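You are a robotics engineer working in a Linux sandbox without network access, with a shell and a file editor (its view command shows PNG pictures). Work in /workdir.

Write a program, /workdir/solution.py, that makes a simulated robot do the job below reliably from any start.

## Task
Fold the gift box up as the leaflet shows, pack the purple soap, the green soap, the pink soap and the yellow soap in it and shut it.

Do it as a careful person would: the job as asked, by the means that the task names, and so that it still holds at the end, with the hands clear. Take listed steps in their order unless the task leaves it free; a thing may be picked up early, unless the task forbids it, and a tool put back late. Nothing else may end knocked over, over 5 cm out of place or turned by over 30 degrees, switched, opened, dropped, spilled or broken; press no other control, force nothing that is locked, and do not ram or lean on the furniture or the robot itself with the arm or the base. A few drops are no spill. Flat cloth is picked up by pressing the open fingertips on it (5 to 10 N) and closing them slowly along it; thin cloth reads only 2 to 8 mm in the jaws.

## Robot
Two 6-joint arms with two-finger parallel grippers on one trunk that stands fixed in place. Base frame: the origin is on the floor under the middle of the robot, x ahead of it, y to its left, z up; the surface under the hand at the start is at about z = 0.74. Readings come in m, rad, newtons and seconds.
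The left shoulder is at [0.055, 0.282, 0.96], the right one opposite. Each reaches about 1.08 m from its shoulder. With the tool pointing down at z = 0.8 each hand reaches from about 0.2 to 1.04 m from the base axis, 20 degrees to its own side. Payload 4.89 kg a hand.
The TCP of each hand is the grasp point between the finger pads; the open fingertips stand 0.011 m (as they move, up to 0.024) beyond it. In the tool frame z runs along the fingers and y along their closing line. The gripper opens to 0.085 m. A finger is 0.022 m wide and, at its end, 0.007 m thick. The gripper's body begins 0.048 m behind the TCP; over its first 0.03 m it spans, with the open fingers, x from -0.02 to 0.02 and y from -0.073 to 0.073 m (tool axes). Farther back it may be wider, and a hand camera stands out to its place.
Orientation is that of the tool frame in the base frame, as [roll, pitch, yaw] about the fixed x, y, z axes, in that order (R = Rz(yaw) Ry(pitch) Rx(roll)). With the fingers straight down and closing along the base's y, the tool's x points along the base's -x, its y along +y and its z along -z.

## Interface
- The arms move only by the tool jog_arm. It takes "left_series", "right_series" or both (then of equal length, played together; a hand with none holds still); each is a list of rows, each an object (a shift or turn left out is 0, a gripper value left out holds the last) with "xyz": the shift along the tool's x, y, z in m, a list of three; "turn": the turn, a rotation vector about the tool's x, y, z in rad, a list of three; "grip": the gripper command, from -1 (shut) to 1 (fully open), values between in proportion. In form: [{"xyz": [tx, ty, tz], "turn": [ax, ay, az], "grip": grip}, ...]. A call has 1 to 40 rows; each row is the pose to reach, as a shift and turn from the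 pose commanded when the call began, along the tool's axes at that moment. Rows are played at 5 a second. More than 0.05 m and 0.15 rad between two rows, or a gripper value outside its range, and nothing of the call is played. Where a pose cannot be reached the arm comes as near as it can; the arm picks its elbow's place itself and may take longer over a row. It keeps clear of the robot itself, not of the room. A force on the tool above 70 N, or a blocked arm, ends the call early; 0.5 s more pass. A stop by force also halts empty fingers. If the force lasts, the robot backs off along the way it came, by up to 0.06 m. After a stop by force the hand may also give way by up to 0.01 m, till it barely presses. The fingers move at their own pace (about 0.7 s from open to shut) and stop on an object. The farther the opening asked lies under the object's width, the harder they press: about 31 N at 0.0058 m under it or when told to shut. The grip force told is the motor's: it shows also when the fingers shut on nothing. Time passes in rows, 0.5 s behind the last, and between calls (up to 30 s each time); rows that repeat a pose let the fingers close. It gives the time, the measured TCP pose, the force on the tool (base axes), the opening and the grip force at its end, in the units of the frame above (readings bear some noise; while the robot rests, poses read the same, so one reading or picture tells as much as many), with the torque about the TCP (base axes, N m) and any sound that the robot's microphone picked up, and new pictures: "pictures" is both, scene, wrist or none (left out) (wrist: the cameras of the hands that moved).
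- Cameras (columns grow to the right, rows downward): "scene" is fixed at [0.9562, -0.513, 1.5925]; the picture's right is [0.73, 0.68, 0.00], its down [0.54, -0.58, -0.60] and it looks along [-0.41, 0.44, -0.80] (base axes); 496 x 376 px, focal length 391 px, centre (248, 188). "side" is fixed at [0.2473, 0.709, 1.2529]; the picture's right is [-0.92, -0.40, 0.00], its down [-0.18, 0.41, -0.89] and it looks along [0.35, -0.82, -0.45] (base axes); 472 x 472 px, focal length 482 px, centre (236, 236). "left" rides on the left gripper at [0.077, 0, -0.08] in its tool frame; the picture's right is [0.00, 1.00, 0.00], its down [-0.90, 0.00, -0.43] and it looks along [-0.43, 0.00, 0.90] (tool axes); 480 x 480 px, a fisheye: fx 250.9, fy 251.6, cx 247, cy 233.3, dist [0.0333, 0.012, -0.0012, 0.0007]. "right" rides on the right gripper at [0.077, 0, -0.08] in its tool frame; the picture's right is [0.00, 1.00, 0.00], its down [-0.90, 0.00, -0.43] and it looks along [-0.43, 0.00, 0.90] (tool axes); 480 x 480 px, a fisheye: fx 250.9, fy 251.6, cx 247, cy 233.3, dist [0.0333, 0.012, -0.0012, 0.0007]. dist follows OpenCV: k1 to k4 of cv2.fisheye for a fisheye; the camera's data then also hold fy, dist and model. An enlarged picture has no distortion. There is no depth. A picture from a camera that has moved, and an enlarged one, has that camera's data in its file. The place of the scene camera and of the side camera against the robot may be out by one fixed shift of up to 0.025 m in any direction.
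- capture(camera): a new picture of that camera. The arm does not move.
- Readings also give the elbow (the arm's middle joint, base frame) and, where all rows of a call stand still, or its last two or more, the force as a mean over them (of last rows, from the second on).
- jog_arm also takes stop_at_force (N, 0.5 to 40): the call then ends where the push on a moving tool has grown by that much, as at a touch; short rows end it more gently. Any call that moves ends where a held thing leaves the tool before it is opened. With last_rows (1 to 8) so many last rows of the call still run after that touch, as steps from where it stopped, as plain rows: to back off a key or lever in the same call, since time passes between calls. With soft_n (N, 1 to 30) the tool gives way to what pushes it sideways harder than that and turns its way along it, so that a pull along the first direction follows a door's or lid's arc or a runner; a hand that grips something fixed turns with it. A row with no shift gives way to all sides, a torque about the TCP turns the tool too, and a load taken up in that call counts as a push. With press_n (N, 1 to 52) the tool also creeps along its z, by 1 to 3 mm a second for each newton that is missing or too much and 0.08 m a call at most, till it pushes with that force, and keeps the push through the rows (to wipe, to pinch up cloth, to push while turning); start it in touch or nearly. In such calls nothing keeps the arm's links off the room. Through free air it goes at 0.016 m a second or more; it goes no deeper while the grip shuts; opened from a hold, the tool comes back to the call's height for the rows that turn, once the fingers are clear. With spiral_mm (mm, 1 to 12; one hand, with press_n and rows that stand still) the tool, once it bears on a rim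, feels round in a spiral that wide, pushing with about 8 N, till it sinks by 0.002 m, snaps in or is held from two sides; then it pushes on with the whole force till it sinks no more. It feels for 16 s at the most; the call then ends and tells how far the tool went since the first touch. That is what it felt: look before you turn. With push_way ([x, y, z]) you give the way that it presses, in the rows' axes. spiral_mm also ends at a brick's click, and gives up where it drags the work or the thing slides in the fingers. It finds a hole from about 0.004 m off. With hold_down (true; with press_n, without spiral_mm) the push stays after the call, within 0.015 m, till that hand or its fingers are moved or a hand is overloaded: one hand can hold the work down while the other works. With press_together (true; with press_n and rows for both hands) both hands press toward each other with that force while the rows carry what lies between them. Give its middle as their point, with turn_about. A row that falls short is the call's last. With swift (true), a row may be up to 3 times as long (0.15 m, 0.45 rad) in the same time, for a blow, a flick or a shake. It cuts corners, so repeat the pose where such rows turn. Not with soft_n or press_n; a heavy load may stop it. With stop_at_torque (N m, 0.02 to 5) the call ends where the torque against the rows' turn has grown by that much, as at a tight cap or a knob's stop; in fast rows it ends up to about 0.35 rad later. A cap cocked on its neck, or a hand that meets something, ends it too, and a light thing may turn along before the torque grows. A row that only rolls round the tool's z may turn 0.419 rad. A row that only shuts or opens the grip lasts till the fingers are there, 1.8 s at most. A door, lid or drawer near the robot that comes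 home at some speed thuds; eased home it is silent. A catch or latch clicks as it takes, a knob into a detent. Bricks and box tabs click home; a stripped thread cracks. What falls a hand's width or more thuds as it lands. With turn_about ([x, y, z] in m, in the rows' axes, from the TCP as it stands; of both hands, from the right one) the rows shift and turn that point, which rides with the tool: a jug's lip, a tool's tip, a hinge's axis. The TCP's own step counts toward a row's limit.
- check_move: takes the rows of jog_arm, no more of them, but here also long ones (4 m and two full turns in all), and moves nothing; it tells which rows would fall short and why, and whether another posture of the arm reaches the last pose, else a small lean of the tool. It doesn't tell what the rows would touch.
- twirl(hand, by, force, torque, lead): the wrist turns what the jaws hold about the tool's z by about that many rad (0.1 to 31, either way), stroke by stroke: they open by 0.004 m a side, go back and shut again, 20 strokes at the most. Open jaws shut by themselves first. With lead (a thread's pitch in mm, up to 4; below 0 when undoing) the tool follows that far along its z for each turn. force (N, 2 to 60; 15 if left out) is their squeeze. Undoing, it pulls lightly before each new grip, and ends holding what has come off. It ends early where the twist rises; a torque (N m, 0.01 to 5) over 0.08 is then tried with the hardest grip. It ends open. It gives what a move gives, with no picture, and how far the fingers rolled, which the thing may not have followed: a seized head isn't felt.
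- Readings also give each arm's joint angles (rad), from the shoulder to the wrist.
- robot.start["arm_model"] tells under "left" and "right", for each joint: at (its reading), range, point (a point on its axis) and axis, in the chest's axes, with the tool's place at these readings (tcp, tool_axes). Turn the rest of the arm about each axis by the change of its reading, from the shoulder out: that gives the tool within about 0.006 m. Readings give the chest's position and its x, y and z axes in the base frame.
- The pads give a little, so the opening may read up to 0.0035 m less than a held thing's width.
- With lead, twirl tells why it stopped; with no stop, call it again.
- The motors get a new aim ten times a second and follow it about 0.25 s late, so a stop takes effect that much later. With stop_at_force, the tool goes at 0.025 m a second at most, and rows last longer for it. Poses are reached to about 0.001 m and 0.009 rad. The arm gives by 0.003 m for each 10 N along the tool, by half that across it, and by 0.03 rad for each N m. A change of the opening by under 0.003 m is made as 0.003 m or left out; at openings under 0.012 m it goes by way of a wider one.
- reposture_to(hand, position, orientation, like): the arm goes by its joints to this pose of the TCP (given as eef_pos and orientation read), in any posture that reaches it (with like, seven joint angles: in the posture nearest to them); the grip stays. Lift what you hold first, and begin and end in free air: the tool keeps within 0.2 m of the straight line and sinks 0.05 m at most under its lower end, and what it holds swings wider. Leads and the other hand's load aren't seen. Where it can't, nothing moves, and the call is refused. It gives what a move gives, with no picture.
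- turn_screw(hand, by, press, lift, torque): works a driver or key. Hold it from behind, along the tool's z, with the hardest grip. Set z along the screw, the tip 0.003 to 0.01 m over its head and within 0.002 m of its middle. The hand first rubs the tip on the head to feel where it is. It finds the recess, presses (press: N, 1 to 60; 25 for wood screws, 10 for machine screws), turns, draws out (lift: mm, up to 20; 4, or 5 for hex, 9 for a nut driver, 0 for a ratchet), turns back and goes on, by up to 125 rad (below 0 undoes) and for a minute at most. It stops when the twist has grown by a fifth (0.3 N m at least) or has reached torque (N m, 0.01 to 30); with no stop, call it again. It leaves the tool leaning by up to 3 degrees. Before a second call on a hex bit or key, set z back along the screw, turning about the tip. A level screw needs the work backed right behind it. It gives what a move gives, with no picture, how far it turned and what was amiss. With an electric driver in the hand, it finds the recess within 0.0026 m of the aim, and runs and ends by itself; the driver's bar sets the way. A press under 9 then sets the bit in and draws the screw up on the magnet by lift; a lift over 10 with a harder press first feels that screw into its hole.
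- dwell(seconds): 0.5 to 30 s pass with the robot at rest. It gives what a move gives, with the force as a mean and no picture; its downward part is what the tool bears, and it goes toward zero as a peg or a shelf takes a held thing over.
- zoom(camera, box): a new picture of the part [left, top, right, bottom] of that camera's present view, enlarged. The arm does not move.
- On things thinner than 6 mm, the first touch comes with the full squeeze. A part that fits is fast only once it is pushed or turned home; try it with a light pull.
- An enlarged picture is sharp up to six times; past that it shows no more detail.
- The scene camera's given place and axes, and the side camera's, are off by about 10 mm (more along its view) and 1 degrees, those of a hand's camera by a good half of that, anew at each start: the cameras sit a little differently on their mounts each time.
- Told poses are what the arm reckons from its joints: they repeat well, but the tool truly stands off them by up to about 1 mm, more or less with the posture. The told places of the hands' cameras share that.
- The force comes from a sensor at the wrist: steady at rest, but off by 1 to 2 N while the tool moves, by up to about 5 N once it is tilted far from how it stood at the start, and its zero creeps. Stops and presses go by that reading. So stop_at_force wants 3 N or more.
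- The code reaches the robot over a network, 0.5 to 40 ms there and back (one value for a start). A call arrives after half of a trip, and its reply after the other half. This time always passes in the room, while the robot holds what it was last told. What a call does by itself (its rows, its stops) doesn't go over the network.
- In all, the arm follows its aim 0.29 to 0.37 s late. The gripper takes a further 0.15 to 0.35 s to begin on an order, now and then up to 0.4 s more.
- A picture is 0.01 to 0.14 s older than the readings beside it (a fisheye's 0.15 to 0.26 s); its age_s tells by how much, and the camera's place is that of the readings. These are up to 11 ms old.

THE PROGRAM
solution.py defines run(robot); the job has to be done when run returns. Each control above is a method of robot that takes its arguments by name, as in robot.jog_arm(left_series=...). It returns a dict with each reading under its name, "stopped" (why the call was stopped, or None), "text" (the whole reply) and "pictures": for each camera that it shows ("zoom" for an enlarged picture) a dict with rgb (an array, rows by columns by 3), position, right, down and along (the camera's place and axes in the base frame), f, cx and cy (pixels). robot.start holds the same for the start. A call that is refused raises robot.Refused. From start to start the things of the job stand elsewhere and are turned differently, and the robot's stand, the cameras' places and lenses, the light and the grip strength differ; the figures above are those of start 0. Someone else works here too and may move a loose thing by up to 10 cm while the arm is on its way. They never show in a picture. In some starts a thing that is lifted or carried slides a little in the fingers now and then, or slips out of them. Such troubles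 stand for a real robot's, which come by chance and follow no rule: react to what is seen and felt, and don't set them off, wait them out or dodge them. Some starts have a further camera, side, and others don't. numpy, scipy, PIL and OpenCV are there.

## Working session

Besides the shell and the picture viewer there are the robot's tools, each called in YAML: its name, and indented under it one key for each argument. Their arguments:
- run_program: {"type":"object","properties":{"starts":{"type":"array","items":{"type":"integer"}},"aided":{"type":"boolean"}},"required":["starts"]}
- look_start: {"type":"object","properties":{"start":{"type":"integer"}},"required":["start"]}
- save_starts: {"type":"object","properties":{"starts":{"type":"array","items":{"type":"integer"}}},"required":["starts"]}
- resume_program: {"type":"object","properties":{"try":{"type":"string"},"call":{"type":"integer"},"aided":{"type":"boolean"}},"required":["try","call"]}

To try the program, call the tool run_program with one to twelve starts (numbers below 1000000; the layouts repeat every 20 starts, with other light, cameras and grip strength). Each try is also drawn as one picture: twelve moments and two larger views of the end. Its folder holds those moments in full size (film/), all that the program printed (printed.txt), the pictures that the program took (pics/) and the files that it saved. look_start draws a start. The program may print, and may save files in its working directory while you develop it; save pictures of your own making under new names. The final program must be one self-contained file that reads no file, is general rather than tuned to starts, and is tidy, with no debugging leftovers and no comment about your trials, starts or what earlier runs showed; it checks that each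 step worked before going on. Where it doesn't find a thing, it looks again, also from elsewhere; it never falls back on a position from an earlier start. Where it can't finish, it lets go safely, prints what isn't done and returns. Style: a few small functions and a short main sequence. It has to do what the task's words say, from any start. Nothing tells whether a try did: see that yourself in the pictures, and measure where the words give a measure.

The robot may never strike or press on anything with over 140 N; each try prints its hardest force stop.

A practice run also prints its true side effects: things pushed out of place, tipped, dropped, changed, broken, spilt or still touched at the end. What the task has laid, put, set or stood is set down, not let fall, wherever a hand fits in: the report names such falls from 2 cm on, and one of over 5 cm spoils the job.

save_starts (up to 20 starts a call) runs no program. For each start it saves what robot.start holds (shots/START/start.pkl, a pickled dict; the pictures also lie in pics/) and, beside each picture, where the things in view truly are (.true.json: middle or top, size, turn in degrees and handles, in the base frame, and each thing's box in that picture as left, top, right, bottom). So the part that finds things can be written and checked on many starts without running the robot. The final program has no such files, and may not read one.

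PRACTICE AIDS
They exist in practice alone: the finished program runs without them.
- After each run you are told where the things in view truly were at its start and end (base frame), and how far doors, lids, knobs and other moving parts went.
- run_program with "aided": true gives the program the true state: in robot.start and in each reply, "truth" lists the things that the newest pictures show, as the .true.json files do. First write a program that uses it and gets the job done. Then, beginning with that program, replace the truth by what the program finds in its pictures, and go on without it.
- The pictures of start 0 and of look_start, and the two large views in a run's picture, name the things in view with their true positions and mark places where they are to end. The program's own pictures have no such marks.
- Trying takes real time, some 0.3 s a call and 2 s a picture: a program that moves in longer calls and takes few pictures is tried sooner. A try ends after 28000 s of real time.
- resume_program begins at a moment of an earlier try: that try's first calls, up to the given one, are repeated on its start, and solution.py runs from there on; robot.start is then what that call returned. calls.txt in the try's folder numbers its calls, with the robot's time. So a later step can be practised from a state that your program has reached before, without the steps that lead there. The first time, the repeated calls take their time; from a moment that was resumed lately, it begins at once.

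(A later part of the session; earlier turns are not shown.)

```bash
cd /workdir; ls; ls dev; cat dev/motion.py; cat dev/debug.py
```

```text
__pycache__
dev
pics
runs
shots
solution.py
start0
all0.png
all1.png
base.py
blank.png
build.sh
debug.py
e1.py
e2.py
e3.py
fold.py
geom.py
last.sh
leaf.png
lib.py
motion.py
ortho.png
t.png
truth.py
view.py
import numpy as np
import cv2
from scipy.optimize import least_squares
from scipy.spatial.transform import Rotation as Rot

TABLE = 0.74
TIP = 24.0
U, V, UP = np.eye(3)


class Failed(Exception):
    """A step that could not be done."""


def vec(*values):
    return np.array(values, float)


def sind(angle):
    return np.sin(np.radians(angle))


def cosd(angle):
    return np.cos(np.radians(angle))


def tool_axes(z, x):
    z = z / np.linalg.norm(z)
    x = x - z * (x @ z)
    x = x / np.linalg.norm(x)
    return Rot.from_matrix(np.stack([x, np.cross(z, x), z], 1))


def grip_for(opening):
    return float(np.clip(opening / 42.5 - 1, -1, 1))


class Frame:
    """Millimetres on the table: u across the box (toward the robot), v toward the lid, z up."""

    def __init__(self, x, y, heading, z=TABLE):
        v = vec(cosd(heading), sind(heading), 0)
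        u = np.cross(v, UP)
        self.heading = heading
        self.origin = vec(x, y, z)
        self.axes = np.stack([u if u[0] <= 0 else -u, v, UP], 1)

    def world(self, points):
        return self.origin + np.asarray(points, float) @ self.axes.T / 1000

    def local(self, points):
        return (points - self.origin) @ self.axes * 1000

    def pose(self, tip, camera, lean=(0, 0, 0), opening=None):
        """The hand with its shut fingertips at tip, its camera toward camera, leaning by lean (degrees)."""
        lean = np.asarray(lean, float)
        angle = np.linalg.norm(lean)
        back = UP * cosd(angle) + lean * sind(angle) / max(angle, 1e-9)
        rot = tool_axes(-self.axes @ back, self.axes @ camera)
        return self.world(tip) - rot.apply([0, 0, TIP / 1000]), rot, opening


class Arms:
    """Moves the hands through poses given in the base frame and keeps the newest readings."""

    def __init__(self, robot):
        self.robot = robot
        self.now = dict(robot.start)

    def call(self, name, **arguments):
        reply = getattr(self.robot, name)(**arguments)
        self.now.update(reply)
        return reply

    def pose(self, hand):
        return vec(*self.now[hand + '_eef_pos']), Rot.from_euler('xyz', self.now[hand + '_orientation'])

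    def tip(self, hand):
        position, rot = self.pose(hand)
        return position + rot.apply([0, 0, TIP / 1000])

    def force(self, hand):
        return vec(*self.now[hand + '_contact_force'])

    def gap(self, hand):
        return 1000 * self.now[hand + '_finger_gap']

    def rows(self, paths, step):
        last = {hand: self.pose(hand) for hand in paths}
        rows = {hand: [] for hand in paths}
        for i in range(max(map(len, paths.values()))):
            goal = {hand: path[min(i, len(path) - 1)] for hand, path in paths.items()}
            turn = {hand: (last[hand][1].inv() * goal[hand][1]).as_rotvec() for hand in paths}
            count = 1 + int(max(max(np.linalg.norm(goal[hand][0] - last[hand][0]) * 1000 / step,
                                    np.linalg.norm(turn[hand]) / 0.14) for hand in paths))
            for hand, (position, rot) in last.items():
                rows[hand] += [(position + (goal[hand][0] - position) * k, rot * Rot.from_rotvec(turn[hand] * k),
                                goal[hand][2]) for k in np.arange(1, count + 1) / count]
            last = {hand: pose[:2] for hand, pose in goal.items()}
        return rows

    def move(self, paths, step=40, **options):
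        """Plays a list of poses for each hand, step mm a row at most; tells why it stopped, if it did."""
        rows = self.rows(paths, step)
        base = {hand: self.pose(hand) for hand in paths}
        while any(rows.values()):
            count = min(40, *(next((i for i, row in enumerate(rows[hand]) if (base[hand][1].inv() * row[1]).magnitude() > 2.6),
                                   len(rows[hand])) for hand in rows))
            series = {}
            for hand, (origin, axes) in base.items():
                series[hand + '_series'] = [
                    dict(xyz=axes.inv().apply(position - origin).tolist(), turn=(axes.inv() * rot).as_rotvec().tolist(),
                         **({} if opening is None else {'grip': grip_for(opening)}))
                    for position, rot, opening in rows[hand][:count]]
            stopped = self.call('jog_arm', **series, **options)['stopped']
            if stopped:
                return stopped
            base = {hand: rows[hand][count - 1][:2] for hand in rows}
            rows = {hand: rows[hand][count:] for hand in rows}
        return None

    def go(self, hand, *poses, **options):
        return self.move({hand: poses}, **options)

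    def shift(self, hand, *offsets, opening=None, **options):
        position, rot = self.pose(hand)
        return self.go(hand, *[(position + offset / 1000, rot, opening) for offset in offsets], **options)

    def press(self, hand, way, newtons, rows, **options):
        way = self.pose(hand)[1].inv().apply(way).tolist()
        self.call('jog_arm', **{hand + '_series': [{}] * rows}, press_n=newtons, push_way=way, **options)

    def grip(self, hand, opening):
        self.call('jog_arm', **{hand + '_series': [{'grip': grip_for(opening)}]})

    def wait(self, seconds):
        while seconds >= 0.5:
            self.call('dwell', seconds=float(min(seconds, 30)))
            seconds -= 30

import json
LOG = open('log.txt', 'w', buffering=1)
np.set_printoptions(suppress=True, linewidth=200)
TRUTH = {}
STATE = {'n': 0, 'calls': 0}
def log(*a): print(*a, file=LOG)
def save(name, pic):
    cv2.imwrite(name + '.png', pic['rgb'][..., ::-1])
    json.dump({k: (v.tolist() if hasattr(v, 'tolist') else v) for k, v in pic.items() if k != 'rgb'}, open(name + '.json', 'w'))
def take(rd):
    for t in rd.get('truth', []) or []:
        TRUTH[t['name']] = dict(t, t=rd.get('t'))
_call = Arms.call
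def call(self, name, **a):
    rd = _call(self, name, **a); STATE['calls'] += 1
    rd.setdefault('t', self.now['t']); take(rd)
    for l in rd['text'].split('\n'):
        if any(w in l for w in ('sound', 'click', 'thud', 'short', 'crack')): log('      !! #%d %s' % (STATE['calls'], l[:160]))
    if rd['stopped'] and 'as much as was asked' not in rd['stopped']: log('      !! #%d %s' % (STATE['calls'], rd['stopped'][:160]))
    return rd
Arms.call = call
def angles(t=None):
    ab = lambda k: ''.join(w[0] for w in k[9:].split()).upper() if k not in ('gift box lid flap', 'gift box lid') else k[9:].split()[-1]
    b = TRUTH.get('gift box', {})
    return ' '.join('%s=%g%s' % (ab(k), round(v['now']), '' if t is None or v['t'] == t else '?') for k, v in sorted(TRUTH.items()) if 'now' in v and abs(v['now']) > 0.6) + ' | %s %s t%s' % (b.get('centre'), b.get('yaw'), b.get('tilt'))
def st(arms, box, h, tag=''):
    log('#%d %5.1f' % (STATE['calls'], arms.now['t']), tag, h[0], 'tip', np.round(box.local(arms.tip(h)), 1), 'F', np.round(arms.force(h) @ box.axes, 1), 'gap %.1f' % arms.gap(h))
def shot(arms, tag, *cams):
    t0 = arms.now['t']
    for c in cams:
        rd = arms.call('capture', camera=c)
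        save('v%02d_%s' % (STATE['n'], c), rd['pictures'][c])
    for v in TRUTH.values():
        if v['t'] is not None and v['t'] >= t0: v['t'] = t0
    log('   v%02d' % STATE['n'], tag, angles(t0)); STATE['n'] += 1
def true_box():
    b = TRUTH['gift box']
    return Frame(b['centre'][0], b['centre'][1], b['yaw'] + 90)
```

```bash
cd /workdir; cat dev/fold.py; cat dev/e3.py; cat dev/build.sh dev/last.sh; cat dev/view.py dev/base.py dev/truth.py
```

```text
def hold_down(arms, box, hand, u, v, side, lean=30):
    """Pins the card to the table at (u, v) with the shut fingertips, the hand leaning to its side."""
    def at(z):
        return box.pose(vec(u, v, z), side, side * lean, 0)
    arms.go(hand, at(130), at(14))
    arms.go(hand, at(-4), stop_at_force=4)
    arms.press(hand, -UP, 25, 6, hold_down=True)


def retire(arms, box, hand, side):
    """Takes the hand up and out of the way, to its own side."""
    tip = box.local(arms.tip(hand))
    arms.shift(hand, UP * max(20, 130 - tip[2]))


def lift_edge(arms, box, hand, hinge, out, length, camera, top=55, give=1.0):
    """Drags the edge of a flat panel up by friction, with the back of a finger, so that it stays raised."""
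    def at(reach, z):
        return box.pose(hinge + out * reach + UP * z, camera, opening=0)
    arms.go(hand, at(length + 13, 90), at(length + 13, 6))
    arms.go(hand, at(length + 13, -5), step=2, stop_at_force=3)
    arms.press(hand, -box.axes @ out, 7, 12)
    st(arms, box, hand, 'edge')
    def arc(angle):
        radius = length - give * min(1, angle / 15)
        return box.axes @ (out * (radius * cosd(angle) - length) + UP * radius * sind(angle))
    arms.shift(hand, *[arc(a) for a in np.linspace(0, top, 19)[1:]], step=8)
    st(arms, box, hand, 'arc')
    shot(arms, 'arc', hand)
    arms.go(hand, at(length + 20, length * sind(top)))


def finger_at(angle, length):
    """Where the shut fingertips stand (reach from the hinge, height) to bear on a panel at this angle."""
    if angle <= 90:
        return length * cosd(angle) + 13.3, max(2, length * sind(angle) - 19)
    radius = length - 14
    corner = (12.5, 6) if angle < 136 else (6.3, 0)
    return radius * cosd(angle) + 0.8 * sind(angle) + corner[0], 0.8 + radius * sind(angle) - 0.8 * cosd(angle) - corner[1]


def fold_over(arms, box, hand, hinge, out, length, camera, start, top, seconds):
    def at(reach, z):
        return box.pose(hinge + out * reach + UP * z, camera, opening=0)
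    sweep = [at(*finger_at(a, length)) for a in np.linspace(start, top, 1 + int((top - start) / 8))]
    arms.go(hand, at(length + 20, finger_at(start, length)[1]), *sweep, step=12)
    st(arms, box, hand, 'over')
    shot(arms, 'over', hand)
    arms.wait(seconds)
    back = [at(*finger_at(a, length)) for a in np.linspace(top, 90, 5)]
    arms.go(hand, *back, at(45, length - 10), at(45, 95), step=15)


def fold_ear(arms, box, hand, su, sv, top, seconds):
    hinge = vec(86 * su, 77 * sv, 14)
    def at(angle, z=0):
        along, normal = vec(-su * sind(angle), sv * cosd(angle), 0), vec(su * cosd(angle), sv * sind(angle), 0)
        half = max(11 * abs(normal[1]) + 6.3 * abs(normal[0]), 7 * abs(normal[1]) + 12.5 * abs(normal[0]))
        return box.pose(hinge + 38 * along + (half + 0.8) * normal + UP * z, V * sv, opening=0)
    arms.go(hand, at(-35, 75), at(-35))
    arms.go(hand, *[at(a) for a in np.linspace(-20, top, 16)], step=12)
    st(arms, box, hand, 'ear')
    shot(arms, 'ear', hand)
    arms.wait(seconds)
    arms.go(hand, *[at(a) for a in np.linspace(top, 60, 8)], at(60, 75), step=20)
def run(robot):
    arms = Arms(robot); take(robot.start)
    box = true_box(); front, back = 'left', 'right'
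    arms.move({front: [box.pose(vec(0, -60, 200), -V, -V * 30, 0)], back: [box.pose(vec(100, 90, 200), V, opening=0)]})
    hold_down(arms, box, front, 0, -15, -V); st(arms, box, front, 'hold')
    for su in (1, -1):
        hinge = vec(86 * su, 15, 0)
        lift_edge(arms, box, back, hinge, U * su, 52, V)
        fold_over(arms, box, back, hinge, U * su, 52, V, 20, 140, 25)
        shot(arms, 'side', back)
        arms.go(back, box.pose(vec(110 * su, 60, 100), V))
    for su in (-1, 1):
        fold_ear(arms, box, back, su, 1, 160, 3)
        shot(arms, 'ear done', back)
    arms.go(back, box.pose(vec(0, 150, 170), V, V * 30))
    retire(arms, box, front, -V)
    arms.go(front, box.pose(vec(0, -140, 170), -V))
    shot(arms, 'swap', front); box = true_box()
    hold_down(arms, box, back, 0, 15, V); st(arms, box, back, 'hold')
    for su in (-1, 1):
        fold_ear(arms, box, front, su, -1, 160, 3)
        shot(arms, 'ear done', front)
    arms.go(front, box.pose(vec(0, -200, 100), U))
    shot(arms, 'ears', front, back, 'scene', 'side')
    lift_edge(arms, box, front, vec(0, -79.5, 0), -V, 107, U, 50, 5)
    shot(arms, 'front', front, back)
#!/bin/bash
cd /workdir/dev; cat "$@" > ../solution.py; python3 -m py_compile ../solution.py
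#!/bin/bash
cd /workdir; d=$(ls -d runs/* | tail -1); echo $d; cat $d/log.txt; date
import sys, json, numpy as np, cv2
sys.path.insert(0,'/workdir/dev')
from base import project
def load(n):
    p=json.load(open(n+'.json')); p['rgb']=cv2.imread(n+'.png')[...,::-1]
    for k in ('position','right','down','along'): p[k]=np.array(p[k])
    return p
def tile(files,cols,out,size=None):
    ims=[cv2.imread(f) for f in files]
    if size: ims=[cv2.resize(i,size,interpolation=cv2.INTER_AREA) for i in ims]
    h=max(i.shape[0] for i in ims); w=max(i.shape[1] for i in ims)
    rows=(len(ims)+cols-1)//cols
    M=np.zeros((rows*h,cols*w,3),np.uint8)
    for k,i in enumerate(ims):
        M[k//cols*h:k//cols*h+i.shape[0],k%cols*w:k%cols*w+i.shape[1]]=i
        cv2.putText(M,files[k].split('/')[-1][:-4],(k%cols*w+4,k//cols*h+16),0,0.5,(0,0,255),2)
    cv2.imwrite(out,M)
if __name__=='__main__':
    tile(sys.argv[3:],int(sys.argv[1]),sys.argv[2])
import numpy as np, cv2
from scipy.spatial.transform import Rotation as Rot, Slerp

def save(name, pic):
    cv2.imwrite(name + '.png', pic['rgb'][..., ::-1])
    import json
    json.dump({k: (v.tolist() if hasattr(v, 'tolist') else v) for k, v in pic.items() if k != 'rgb'}, open(name + '.json', 'w'))

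def pose(rd, h):
    return np.array(rd[h + '_eef_pos']), Rot.from_euler('xyz', rd[h + '_orientation'])

def goto(robot, rd, h, p, R, grip=None, **kw):
    p0, R0 = pose(rd, h)
    d = R0.inv().apply(np.array(p) - p0); w = (R0.inv() * R).as_rotvec()
    n = int(max(np.linalg.norm(d) / 0.045, np.linalg.norm(w) / 0.14)) + 1
    rows = [dict(xyz=list(d * (i + 1) / n), turn=list(w * (i + 1) / n)) for i in range(n)]
    if grip is not None:
        for r in rows: r['grip'] = grip
    return robot.jog_arm(**{h + '_series': rows}, **kw)
DOWN = Rot.from_euler('xyz', [np.pi, 0, np.pi])

def project(pic, P):
    P = np.atleast_2d(P) - np.array(pic['position'])
    x, y, z = P @ np.array(pic['right']), P @ np.array(pic['down']), P @ np.array(pic['along'])
    if pic.get('model') == 'fisheye':
        r = np.hypot(x, y) + 1e-12
        th = np.arctan2(r, z); k = pic['dist']
        td = th * (1 + k[0] * th**2 + k[1] * th**4 + k[2] * th**6 + k[3] * th**8)
        return np.stack([pic['cx'] + pic['f'] * td * x / r, pic['cy'] + pic['fy'] * td * y / r], -1)
    return np.stack([pic['cx'] + pic['f'] * x / z, pic['cy'] + pic['f'] * y / z], -1)
import json,glob
def things(s):
    out={}
    for c in ['scene','left','right','side']:
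        try: d=json.load(open(f'/workdir/shots/{s}/pics/000_{c}.true.json'))
        except: continue
        for t in d['things']:
            k=t['name']
            if k=='soap': k='soap%s'%t['centre']
            out.setdefault(k,t)
    return out
if __name__=='__main__':
    for s in range(20):
        T=things(s)
        print(s, 'box',T['gift box']['centre'],T['gift box']['size'],T['gift box']['yaw'],'inside',T['gift box inside']['size'])
        for k,t in T.items():
            if k.startswith('soap'): print('    ',t['centre'],t['size'],t['yaw'],t['tilt'])
        print('    ',[k for k in T if not k.startswith('soap') and not k.startswith('gift box')], len([k for k in T if k.startswith('gift')]))
```

```bash
cd /workdir; cat runs/013_start14/log.txt; ls runs/013_start14 | head -80; python3 dev/truth.py | head -130
```

```text
#4   8.1 hold l tip [ -0.2 -15.7   6.3] F [ 5.5 -0.2 24.4] gap 0.0
#7  14.9 edge r tip [140.7  15.6   0.3] F [ 5.4 -0.5  0.7] gap 0.0
#8  19.2 arc r tip [117.9  15.7  42.8] F [4.8 0.8 2.7] gap 0.0
   v00 arc RS=55 | [0.632, -0.003, 0.741] -175.0 t0
#11  25.1 over r tip [64.1 14.8 25.2] F [2.1 0.4 0. ] gap 0.0
   v01 over RS=136 | [0.632, -0.003, 0.741] -175.0 t0
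   v02 side RS=81 | [0.633, -0.003, 0.741] -175.0 t0
#19  62.3 edge r tip [-140.3   15.5    2.4] F [-2.2  0.4  2.6] gap 0.0
#20  66.5 arc r tip [-117.3   15.2   42.1] F [-0.6 -0.   0.3] gap 0.0
   v03 arc RS=81 | [0.633, -0.003, 0.741] -175.0 t0
#23  72.4 over r tip [-63.9  15.2  25.5] F [-0.5  0.1  0. ] gap 0.0
   v04 over RS=81 | [0.633, -0.003, 0.741] -175.0 t0
   v05 side RS=81 | [0.633, -0.003, 0.741] -175.0 t0
#30 107.6 ear r tip [-59.3  45.4  14.9] F [-0.2 -0.1  0. ] gap 0.0
   v06 ear RS=81 | [0.633, -0.003, 0.741] -175.0 t0
   v07 ear done RS=81 | [0.633, -0.003, 0.741] -175.0 t0
#36 120.3 ear r tip [59.  47.  13.4] F [-1.   0.3  0.2] gap 0.0
   v08 ear RBE=159 RS=78 | [0.633, -0.003, 0.741] -175.0 t0
   v09 ear done RBE=91 RS=75 | [0.633, -0.003, 0.741] -175.0 t0
   v10 swap RBE=91 RS=75? | [0.632, -0.003, 0.741] -175.0 t0
#47 138.8 hold r tip [-0.3 15.   7.5] F [ 6.  -0.7 24.9] gap 0.0
#49 144.6 ear l tip [-58.4 -46.3  13.9] F [-0.4 -0.5 -0.3] gap 0.0
   v11 ear RBE=91 RS=75 | [0.633, -0.003, 0.741] -174.0 t0
   v12 ear done RBE=91 RS=75 | [0.633, -0.003, 0.741] -174.0 t0
#55 158.2 ear l tip [ 57.9 -46.4  14.5] F [-0.9 -0.6 -0.2] gap 0.0
   v13 ear RBE=91 RFE=153 RS=76 | [0.633, -0.003, 0.741] -174.0 t0
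   v14 ear done RBE=91 RFE=87 RS=76 | [0.633, -0.003, 0.741] -174.0 t0
   v15 ears RBE=91 RFE=87 RS=76 | [0.633, -0.003, 0.741] -174.0 t0
#67 174.5 edge l tip [  -0.3 -188.9    1.2] F [ 0.1 -3.1  3.4] gap 0.0
#68 178.8 arc l tip [  -0.4 -147.4   78. ] F [ 0.1 -0.3 -0.9] gap 0.0
   v16 arc RBE=91 RFE=87 RS=76 | [0.633, -0.003, 0.741] -174.0 t0
   v17 front RBE=91 RFE=87 RS=76 | [0.633, -0.003, 0.741] -174.0 t0
calls.txt
film
film.png
log.txt
pics
printed.txt
solution.py
v00_right.json
v00_right.png
v01_right.json
v01_right.png
v02_right.json
v02_right.png
v03_right.json
v03_right.png
v04_right.json
v04_right.png
v05_right.json
v05_right.png
v06_right.json
v06_right.png
v07_right.json
v07_right.png
v08_right.json
v08_right.png
v09_right.json
v09_right.png
v10_left.json
v10_left.png
v11_left.json
v11_left.png
v12_left.json
v12_left.png
v13_left.json
v13_left.png
v14_left.json
v14_left.png
v15_left.json
v15_left.png
v15_right.json
v15_right.png
v15_scene.json
v15_scene.png
v15_side.json
v15_side.png
v16_left.json
v16_left.png
v17_left.json
v17_left.png
v17_right.json
v17_right.png
0 box [0.705, 0.029, 0.741] [0.172, 0.159, 0.002] 169.0 inside [0.146, 0.126]
     [0.741, 0.244, 0.751] [0.062, 0.042, 0.02] -89.0 2
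     [0.641, 0.303, 0.75] [0.062, 0.042, 0.02] 74.0 0
     [0.685, -0.409, 0.75] [0.062, 0.042, 0.02] -104.0 0
     [0.524, -0.423, 0.75] [0.062, 0.042, 0.02] 95.0 0
     [] 12
1 box [0.516, 0.111, 0.741] [0.172, 0.159, 0.002] 150.0 inside [0.146, 0.126]
     [0.635, 0.443, 0.75] [0.062, 0.042, 0.02] -146.0 0
     [0.54, 0.403, 0.75] [0.062, 0.042, 0.02] 40.0 0
     [0.457, -0.368, 0.75] [0.062, 0.042, 0.02] 91.0 0
     [0.696, -0.231, 0.75] [0.062, 0.042, 0.02] -153.0 0
     [] 12
2 box [0.687, 0.162, 0.741] [0.172, 0.159, 0.002] -166.0 inside [0.146, 0.126]
     [0.845, 0.423, 0.75] [0.062, 0.042, 0.02] 66.0 0
     [0.913, 0.336, 0.75] [0.062, 0.042, 0.02] 170.0 0
     [0.797, -0.396, 0.75] [0.062, 0.042, 0.02] -19.0 0
     [0.747, -0.23, 0.75] [0.062, 0.042, 0.02] -63.0 0
     [] 12
3 box [0.588, 0.044, 0.741] [0.172, 0.159, 0.002] 147.0 inside [0.146, 0.126]
     [0.5, 0.293, 0.75] [0.062, 0.042, 0.02] 121.0 0
     [0.624, 0.39, 0.75] [0.062, 0.042, 0.02] 126.0 0
     [0.608, -0.473, 0.75] [0.062, 0.042, 0.02] 128.0 0
     [0.678, -0.387, 0.75] [0.062, 0.042, 0.02] 98.0 0
     [] 12
4 box [0.643, -0.042, 0.741] [0.172, 0.159, 0.002] -142.0 inside [0.146, 0.126]
     [0.857, 0.291, 0.75] [0.062, 0.042, 0.02] -169.0 0
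     [0.728, 0.287, 0.75] [0.062, 0.042, 0.02] -118.0 0
     [0.779, -0.384, 0.75] [0.062, 0.042, 0.02] 108.0 0
     [0.885, -0.234, 0.752] [0.062, 0.042, 0.02] -137.0 0
     [] 12
5 box [0.601, 0.114, 0.741] [0.172, 0.159, 0.002] -173.0 inside [0.146, 0.126]
     [0.574, 0.324, 0.751] [0.062, 0.042, 0.02] -156.0 2
     [0.626, 0.455, 0.75] [0.062, 0.042, 0.02] -124.0 0
     [0.616, -0.363, 0.75] [0.062, 0.042, 0.02] -60.0 0
     [0.727, -0.472, 0.75] [0.062, 0.042, 0.02] -10.0 0
     [] 12
6 box [0.525, -0.095, 0.741] [0.172, 0.159, 0.002] -146.0 inside [0.146, 0.126]
     [0.632, 0.165, 0.75] [0.062, 0.042, 0.02] 39.0 0
     [0.438, 0.219, 0.75] [0.062, 0.042, 0.02] -90.0 0
     [0.583, -0.522, 0.75] [0.062, 0.042, 0.02] -119.0 0
     [0.401, -0.365, 0.75] [0.062, 0.042, 0.02] -26.0 0
     [] 12
7 box [0.776, 0.008, 0.741] [0.172, 0.159, 0.002] 155.0 inside [0.146, 0.126]
     [0.853, 0.262, 0.75] [0.062, 0.042, 0.02] -139.0 0
     [0.703, 0.307, 0.75] [0.062, 0.042, 0.02] 33.0 0
     [0.923, -0.217, 0.75] [0.062, 0.042, 0.02] 11.0 0
     [0.66, -0.393, 0.75] [0.062, 0.042, 0.02] -118.0 0
     [] 12
8 box [0.706, 0.11, 0.741] [0.172, 0.159, 0.002] 153.0 inside [0.146, 0.126]
     [0.798, 0.413, 0.75] [0.062, 0.042, 0.02] -76.0 0
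     [0.613, 0.416, 0.75] [0.062, 0.042, 0.02] 33.0 0
     [0.735, -0.404, 0.75] [0.062, 0.042, 0.02] 74.0 0
     [0.673, -0.303, 0.75] [0.062, 0.042, 0.02] 163.0 0
     [] 12
9 box [0.747, 0.013, 0.741] [0.172, 0.159, 0.002] 153.0 inside [0.146, 0.126]
     [0.866, 0.205, 0.75] [0.062, 0.042, 0.02] -126.0 0
     [0.61, 0.43, 0.75] [0.062, 0.042, 0.02] -10.0 0
     [0.744, -0.386, 0.75] [0.062, 0.042, 0.02] -111.0 0
     [0.764, -0.494, 0.75] [0.062, 0.042, 0.02] -46.0 0
     [] 12
10 box [0.719, 0.068, 0.741] [0.172, 0.159, 0.002] -170.0 inside [0.146, 0.126]
     [0.915, 0.146, 0.75] [0.062, 0.042, 0.02] -158.0 0
     [0.824, 0.313, 0.75] [0.062, 0.042, 0.02] 131.0 0
     [0.792, -0.398, 0.75] [0.062, 0.042, 0.02] 108.0 0
     [0.623, -0.32, 0.75] [0.062, 0.042, 0.02] 107.0 0
     [] 12
11 box [0.714, 0.169, 0.741] [0.172, 0.159, 0.002] 142.0 inside [0.146, 0.126]
     [0.549, 0.446, 0.75] [0.062, 0.042, 0.02] 140.0 0
     [0.81, 0.367, 0.75] [0.062, 0.042, 0.02] 143.0 0
     [0.62, -0.23, 0.75] [0.062, 0.042, 0.02] 6.0 0
     [0.788, -0.235, 0.75] [0.062, 0.042, 0.02] 13.0 0
     [] 12
12 box [0.615, 0.032, 0.741] [0.172, 0.159, 0.002] 166.0 inside [0.146, 0.126]
     [0.751, 0.37, 0.75] [0.062, 0.042, 0.02] -112.0 0
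     [0.531, 0.218, 0.751] [0.062, 0.042, 0.02] 79.0 2
     [0.722, -0.523, 0.75] [0.062, 0.042, 0.02] -36.0 0
     [0.71, -0.399, 0.75] [0.062, 0.042, 0.02] -105.0 0
     [] 12
13 box [0.53, 0.02, 0.741] [0.172, 0.159, 0.002] 54.0 inside [0.146, 0.126]
     [0.52, 0.468, 0.75] [0.062, 0.042, 0.02] -168.0 0
     [0.717, 0.227, 0.75] [0.062, 0.042, 0.02] -18.0 0
     [0.469, -0.269, 0.75] [0.062, 0.042, 0.02] -96.0 0
     [0.691, -0.404, 0.75] [0.062, 0.042, 0.02] 127.0 0
     [] 12
14 box [0.63, -0.003, 0.741] [0.172, 0.159, 0.002] -175.0 inside [0.146, 0.126]
     [0.632, 0.318, 0.75] [0.062, 0.042, 0.02] -167.0 0
     [0.743, 0.394, 0.75] [0.062, 0.042, 0.02] -17.0 0
     [0.758, -0.332, 0.75] [0.062, 0.042, 0.02] 34.0 0
     [0.61, -0.435, 0.75] [0.062, 0.042, 0.02] -143.0 0
     [] 12
15 box [0.595, 0.001, 0.741] [0.172, 0.159, 0.002] -167.0 inside [0.146, 0.126]
     [0.778, 0.054, 0.75] [0.062, 0.042, 0.02] 93.0 0
     [0.55, 0.369, 0.75] [0.062, 0.042, 0.02] 12.0 0
     [0.658, -0.311, 0.752] [0.062, 0.042, 0.02] -37.0 0
     [0.581, -0.393, 0.75] [0.062, 0.042, 0.02] -172.0 0
     [] 12
16 box [0.737, -0.055, 0.741] [0.172, 0.159, 0.002] 4.0 inside [0.146, 0.126]
     [0.558, 0.41, 0.75] [0.062, 0.042, 0.02] 168.0 0
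     [0.758, 0.335, 0.75] [0.062, 0.042, 0.02] -174.0 0
     [0.869, -0.374, 0.75] [0.062, 0.042, 0.02] 76.0 0
     [0.718, -0.386, 0.75] [0.062, 0.042, 0.02] 155.0 0
     [] 12
17 box [0.682, 0.038, 0.741] [0.172, 0.159, 0.002] -176.0 inside [0.146, 0.126]
     [0.871, 0.331, 0.75] [0.062, 0.042, 0.02] 37.0 0
     [0.766, 0.335, 0.75] [0.062, 0.042, 0.02] 63.0 0
     [0.651, -0.331, 0.75] [0.062, 0.042, 0.02] -36.0 0
     [0.835, -0.405, 0.75] [0.062, 0.042, 0.02] 117.0 0
     [] 12
18 box [0.587, 0.145, 0.741] [0.172, 0.159, 0.002] -173.0 inside [0.146, 0.126]
     [0.678, 0.51, 0.75] [0.062, 0.042, 0.02] 18.0 0
     [0.743, 0.437, 0.75] [0.062, 0.042, 0.02] -8.0 0
     [0.568, -0.213, 0.751] [0.062, 0.042, 0.02] -34.0 3
     [0.662, -0.225, 0.75] [0.062, 0.042, 0.02] 87.0 0
     [] 12
19 box [0.615, 0.002, 0.741] [0.172, 0.159, 0.002] -150.0 inside [0.146, 0.126]
     [0.709, 0.503, 0.75] [0.062, 0.042, 0.02] 69.0 0
     [0.607, 0.427, 0.75] [0.062, 0.042, 0.02] 17.0 0
     [0.598, -0.282, 0.751] [0.062, 0.042, 0.02] 38.0 2
     [0.703, -0.265, 0.752] [0.062, 0.042, 0.02] -70.0 0
     [] 12
```

View /workdir/dev/leaf.png

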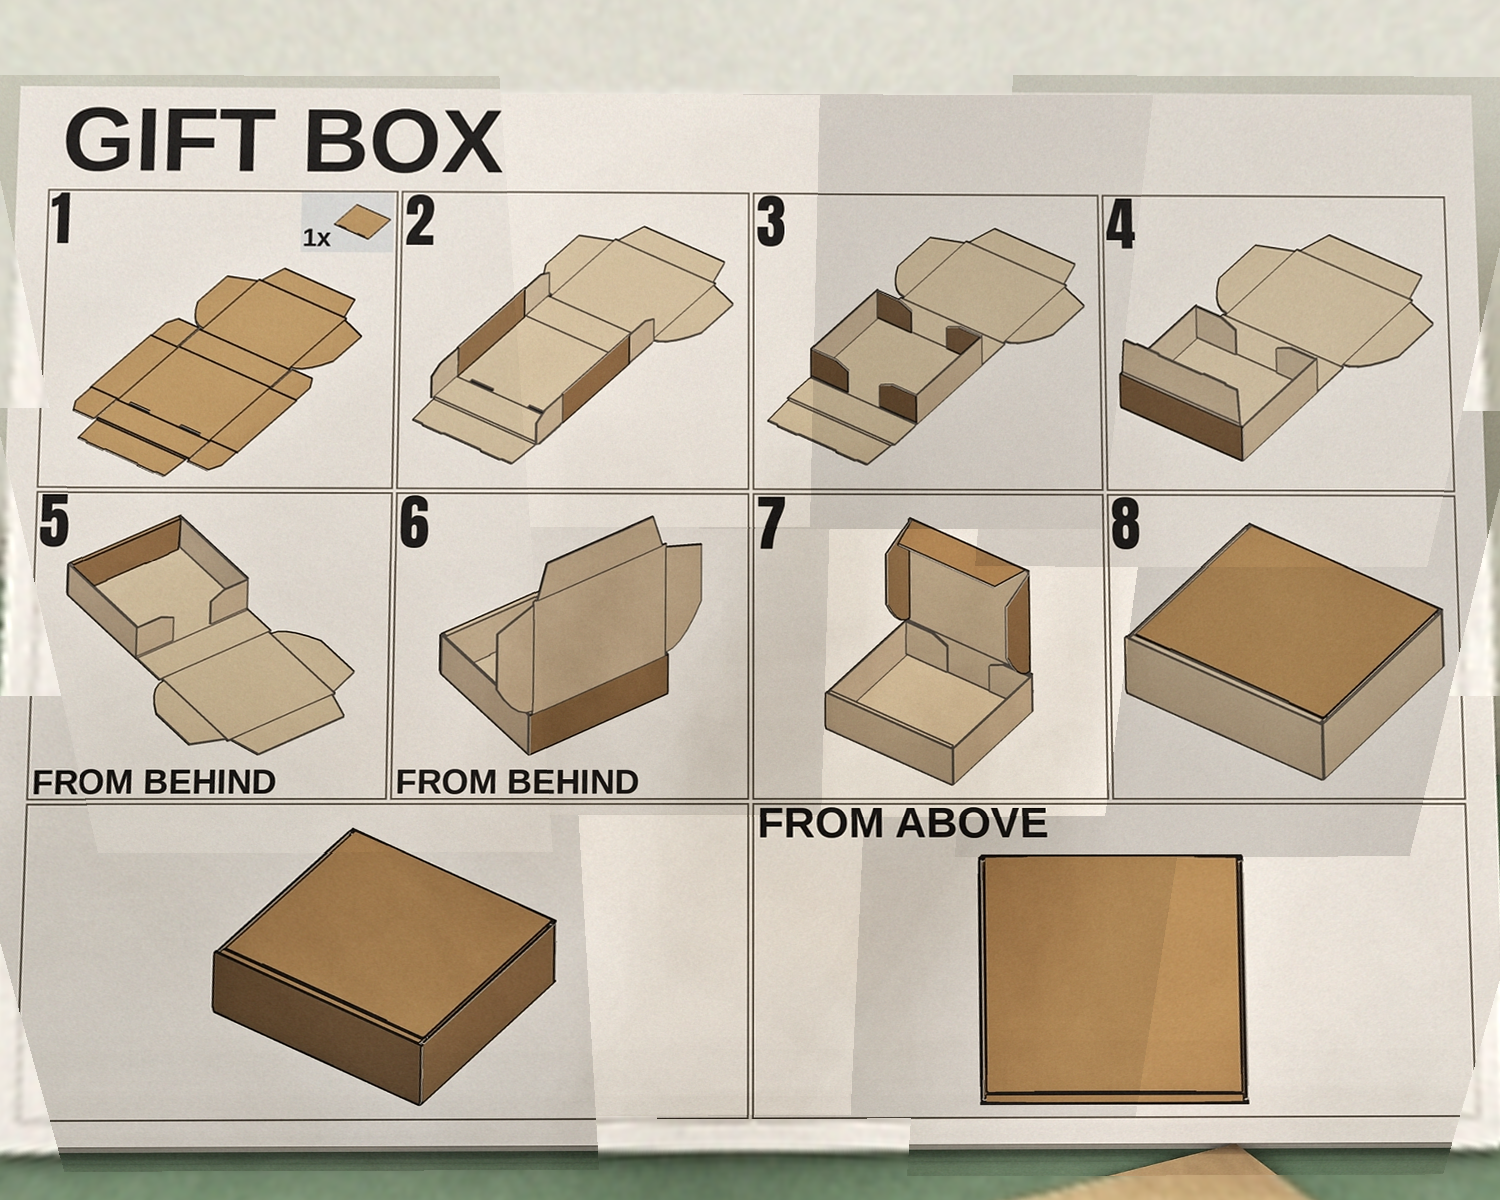

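```bash
cd /workdir; cut -c1-170 runs/013_start14/calls.txt | head -30; cat runs/013_start14/printed.txt | head -20; cat shots/14/pics/000_scene.true.json | head -c 3500
```

```text
1 3.1 s jog_arm
2 5.0 s jog_arm
3 6.2 s jog_arm
4 8.1 s jog_arm
5 10.2 s jog_arm
6 11.8 s jog_arm
7 14.9 s jog_arm
8 19.2 s jog_arm
9 19.2 s capture
10 20.4 s jog_arm
11 25.1 s jog_arm
12 25.1 s capture
13 50.6 s dwell
14 53.7 s jog_arm
15 53.8 s capture
16 54.9 s jog_arm
17 57.5 s jog_arm
18 59.2 s jog_arm
19 62.3 s jog_arm
20 66.5 s jog_arm
21 66.6 s capture
22 67.7 s jog_arm
23 72.4 s jog_arm
24 72.4 s capture
25 98.0 s dwell
26 101.1 s jog_arm
27 101.1 s capture
28 102.2 s jog_arm
29 103.7 s jog_arm
30 107.6 s jog_arm
{"time_s": 0.0, "things": [{"name": "gift box", "centre": [0.63, -0.003, 0.741], "size": [0.172, 0.159, 0.002], "yaw": -175.0, "tilt": 0, "foot_top_z": [0.74, 0.742], "box": [182, 171, 257, 225]}, {"name": "soap", "centre": [0.632, 0.318, 0.75], "size": [0.062, 0.042, 0.02], "yaw": -167.0, "tilt": 0, "foot_top_z": [0.74, 0.76], "box": [253, 269, 283, 299]}, {"name": "gift box inside", "top": [0.63, -0.004, 0.742], "size": [0.146, 0.126], "yaw": -175.0}, {"name": "soap", "centre": [0.743, 0.394, 0.75], "size": [0.062, 0.042, 0.02], "yaw": -17.0, "tilt": 0, "foot_top_z": [0.74, 0.76], "box": [223, 320, 255, 346]}, {"name": "soap", "centre": [0.758, -0.332, 0.75], "size": [0.062, 0.042, 0.02], "yaw": 34.0, "tilt": 0, "foot_top_z": [0.74, 0.76], "box": [138, 133, 160, 150]}, {"name": "soap", "centre": [0.61, -0.435, 0.75], "size": [0.062, 0.042, 0.02], "yaw": -143.0, "tilt": 0, "foot_top_z": [0.74, 0.76], "box": [172, 109, 191, 124]}, {"name": "gift box inner wall", "centre": [0.616, 0.158, 0.741], "handles": [[0.614, 0.176, 0.741]], "moves": "turns", "axis": [1.0, 0.09, 0.0],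 "pivot": [0.618, 0.133, 0.741], "now": -0.0, "shut_open": [90.0, 0.0], "box": [214, 216, 276, 254]}, {"name": "gift box lid flap", "centre": [0.656, -0.308, 0.741], "handles": [[0.657, -0.322, 0.741]], "moves": "turns", "axis": [-1.0, -0.09, 0.0], "pivot": [0.654, -0.286, 0.741], "now": 0.0, "shut_open": [90.0, 0.0], "box": [160, 132, 202, 150]}, {"name": "gift box wall top", "centre": [0.618, 0.131, 0.741], "moves": "turns", "axis": [1.0, 0.09, 0.0], "pivot": [0.619, 0.128, 0.741], "now": -0.0, "shut_open": [90.0, 0.0], "box": [213, 215, 266, 240]}, {"name": "gift box front wall", "centre": [0.621, 0.102, 0.741], "moves": "turns", "axis": [1.0, 0.09, 0.0], "pivot": [0.623, 0.076, 0.741], "now": -0.0, "shut_open": [90.0, 0.0], "box": [204, 203, 267, 239]}, {"name": "gift box right front ear", "centre": [0.509, 0.094, 0.741], "handles": [[0.512, 0.117, 0.741]], "moves": "turns", "axis": [1.0, 0.09, 0.0], "pivot": [0.511, 0.064, 0.741], "now": -0.0, "shut_open": [90.0, 0.0], "box": [258, 196, 280, 216]}, {"name": "gift box lid", "centre": [0.648, -0.21, 0.741], "moves": "turns", "axis": [-1.0, -0.09, 0.0], "pivot": [0.641, -0.134, 0.741], "now": 0.0, "shut_open": [90.0, 0.0], "box": [160, 137, 223, 178]}, {"name": "gift box right lid wing", "centre": [0.545, -0.222, 0.741], "handles": [[0.53, -0.236, 0.741]], "moves": "turns", "axis": [-0.09, 1.0, 0.0], "pivot": [0.565, -0.217, 0.741], "now": 0.0, "shut_open": [90.0, 0.0], "box": [205, 136, 228, 161]}, {"name": "gift box left front ear", "centre": [0.732, 0.113, 0.741], "handles": [[0.72, 0.134, 0.741]], "moves": "turns", "axis": [1.0, 0.09, 0.0], "pivot": [0.735, 0.083, 0.741], "now": -0.0, "shut_open": [90.0, 0.0], "box": [187, 225, 212, 247]}, {"name": "gift box left lid wing", "centre": [0.75, -0.205, 0.741], "handles":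 [[0.768, -0.216, 0.741]], "moves": "turns", "axis": [0.09, -1.0, 0.0], "pivot": [0.73, -0.203, 0.741], "now": 0.0, "shut_open": [90.0, 0.0], "box": [149, 152, 176, 178]}, {"name": "gift box back wall", "centre": [0.639, -0.108, 0.741], "moves": "turns", "axis": [-1.0, -0.09, 0.0], "pivot": [0.637, -0.082, 0.741], "now": -0.0, "shut_open": [90.0, 0.0], "box": [176, 161, 232, 189]}]}
```

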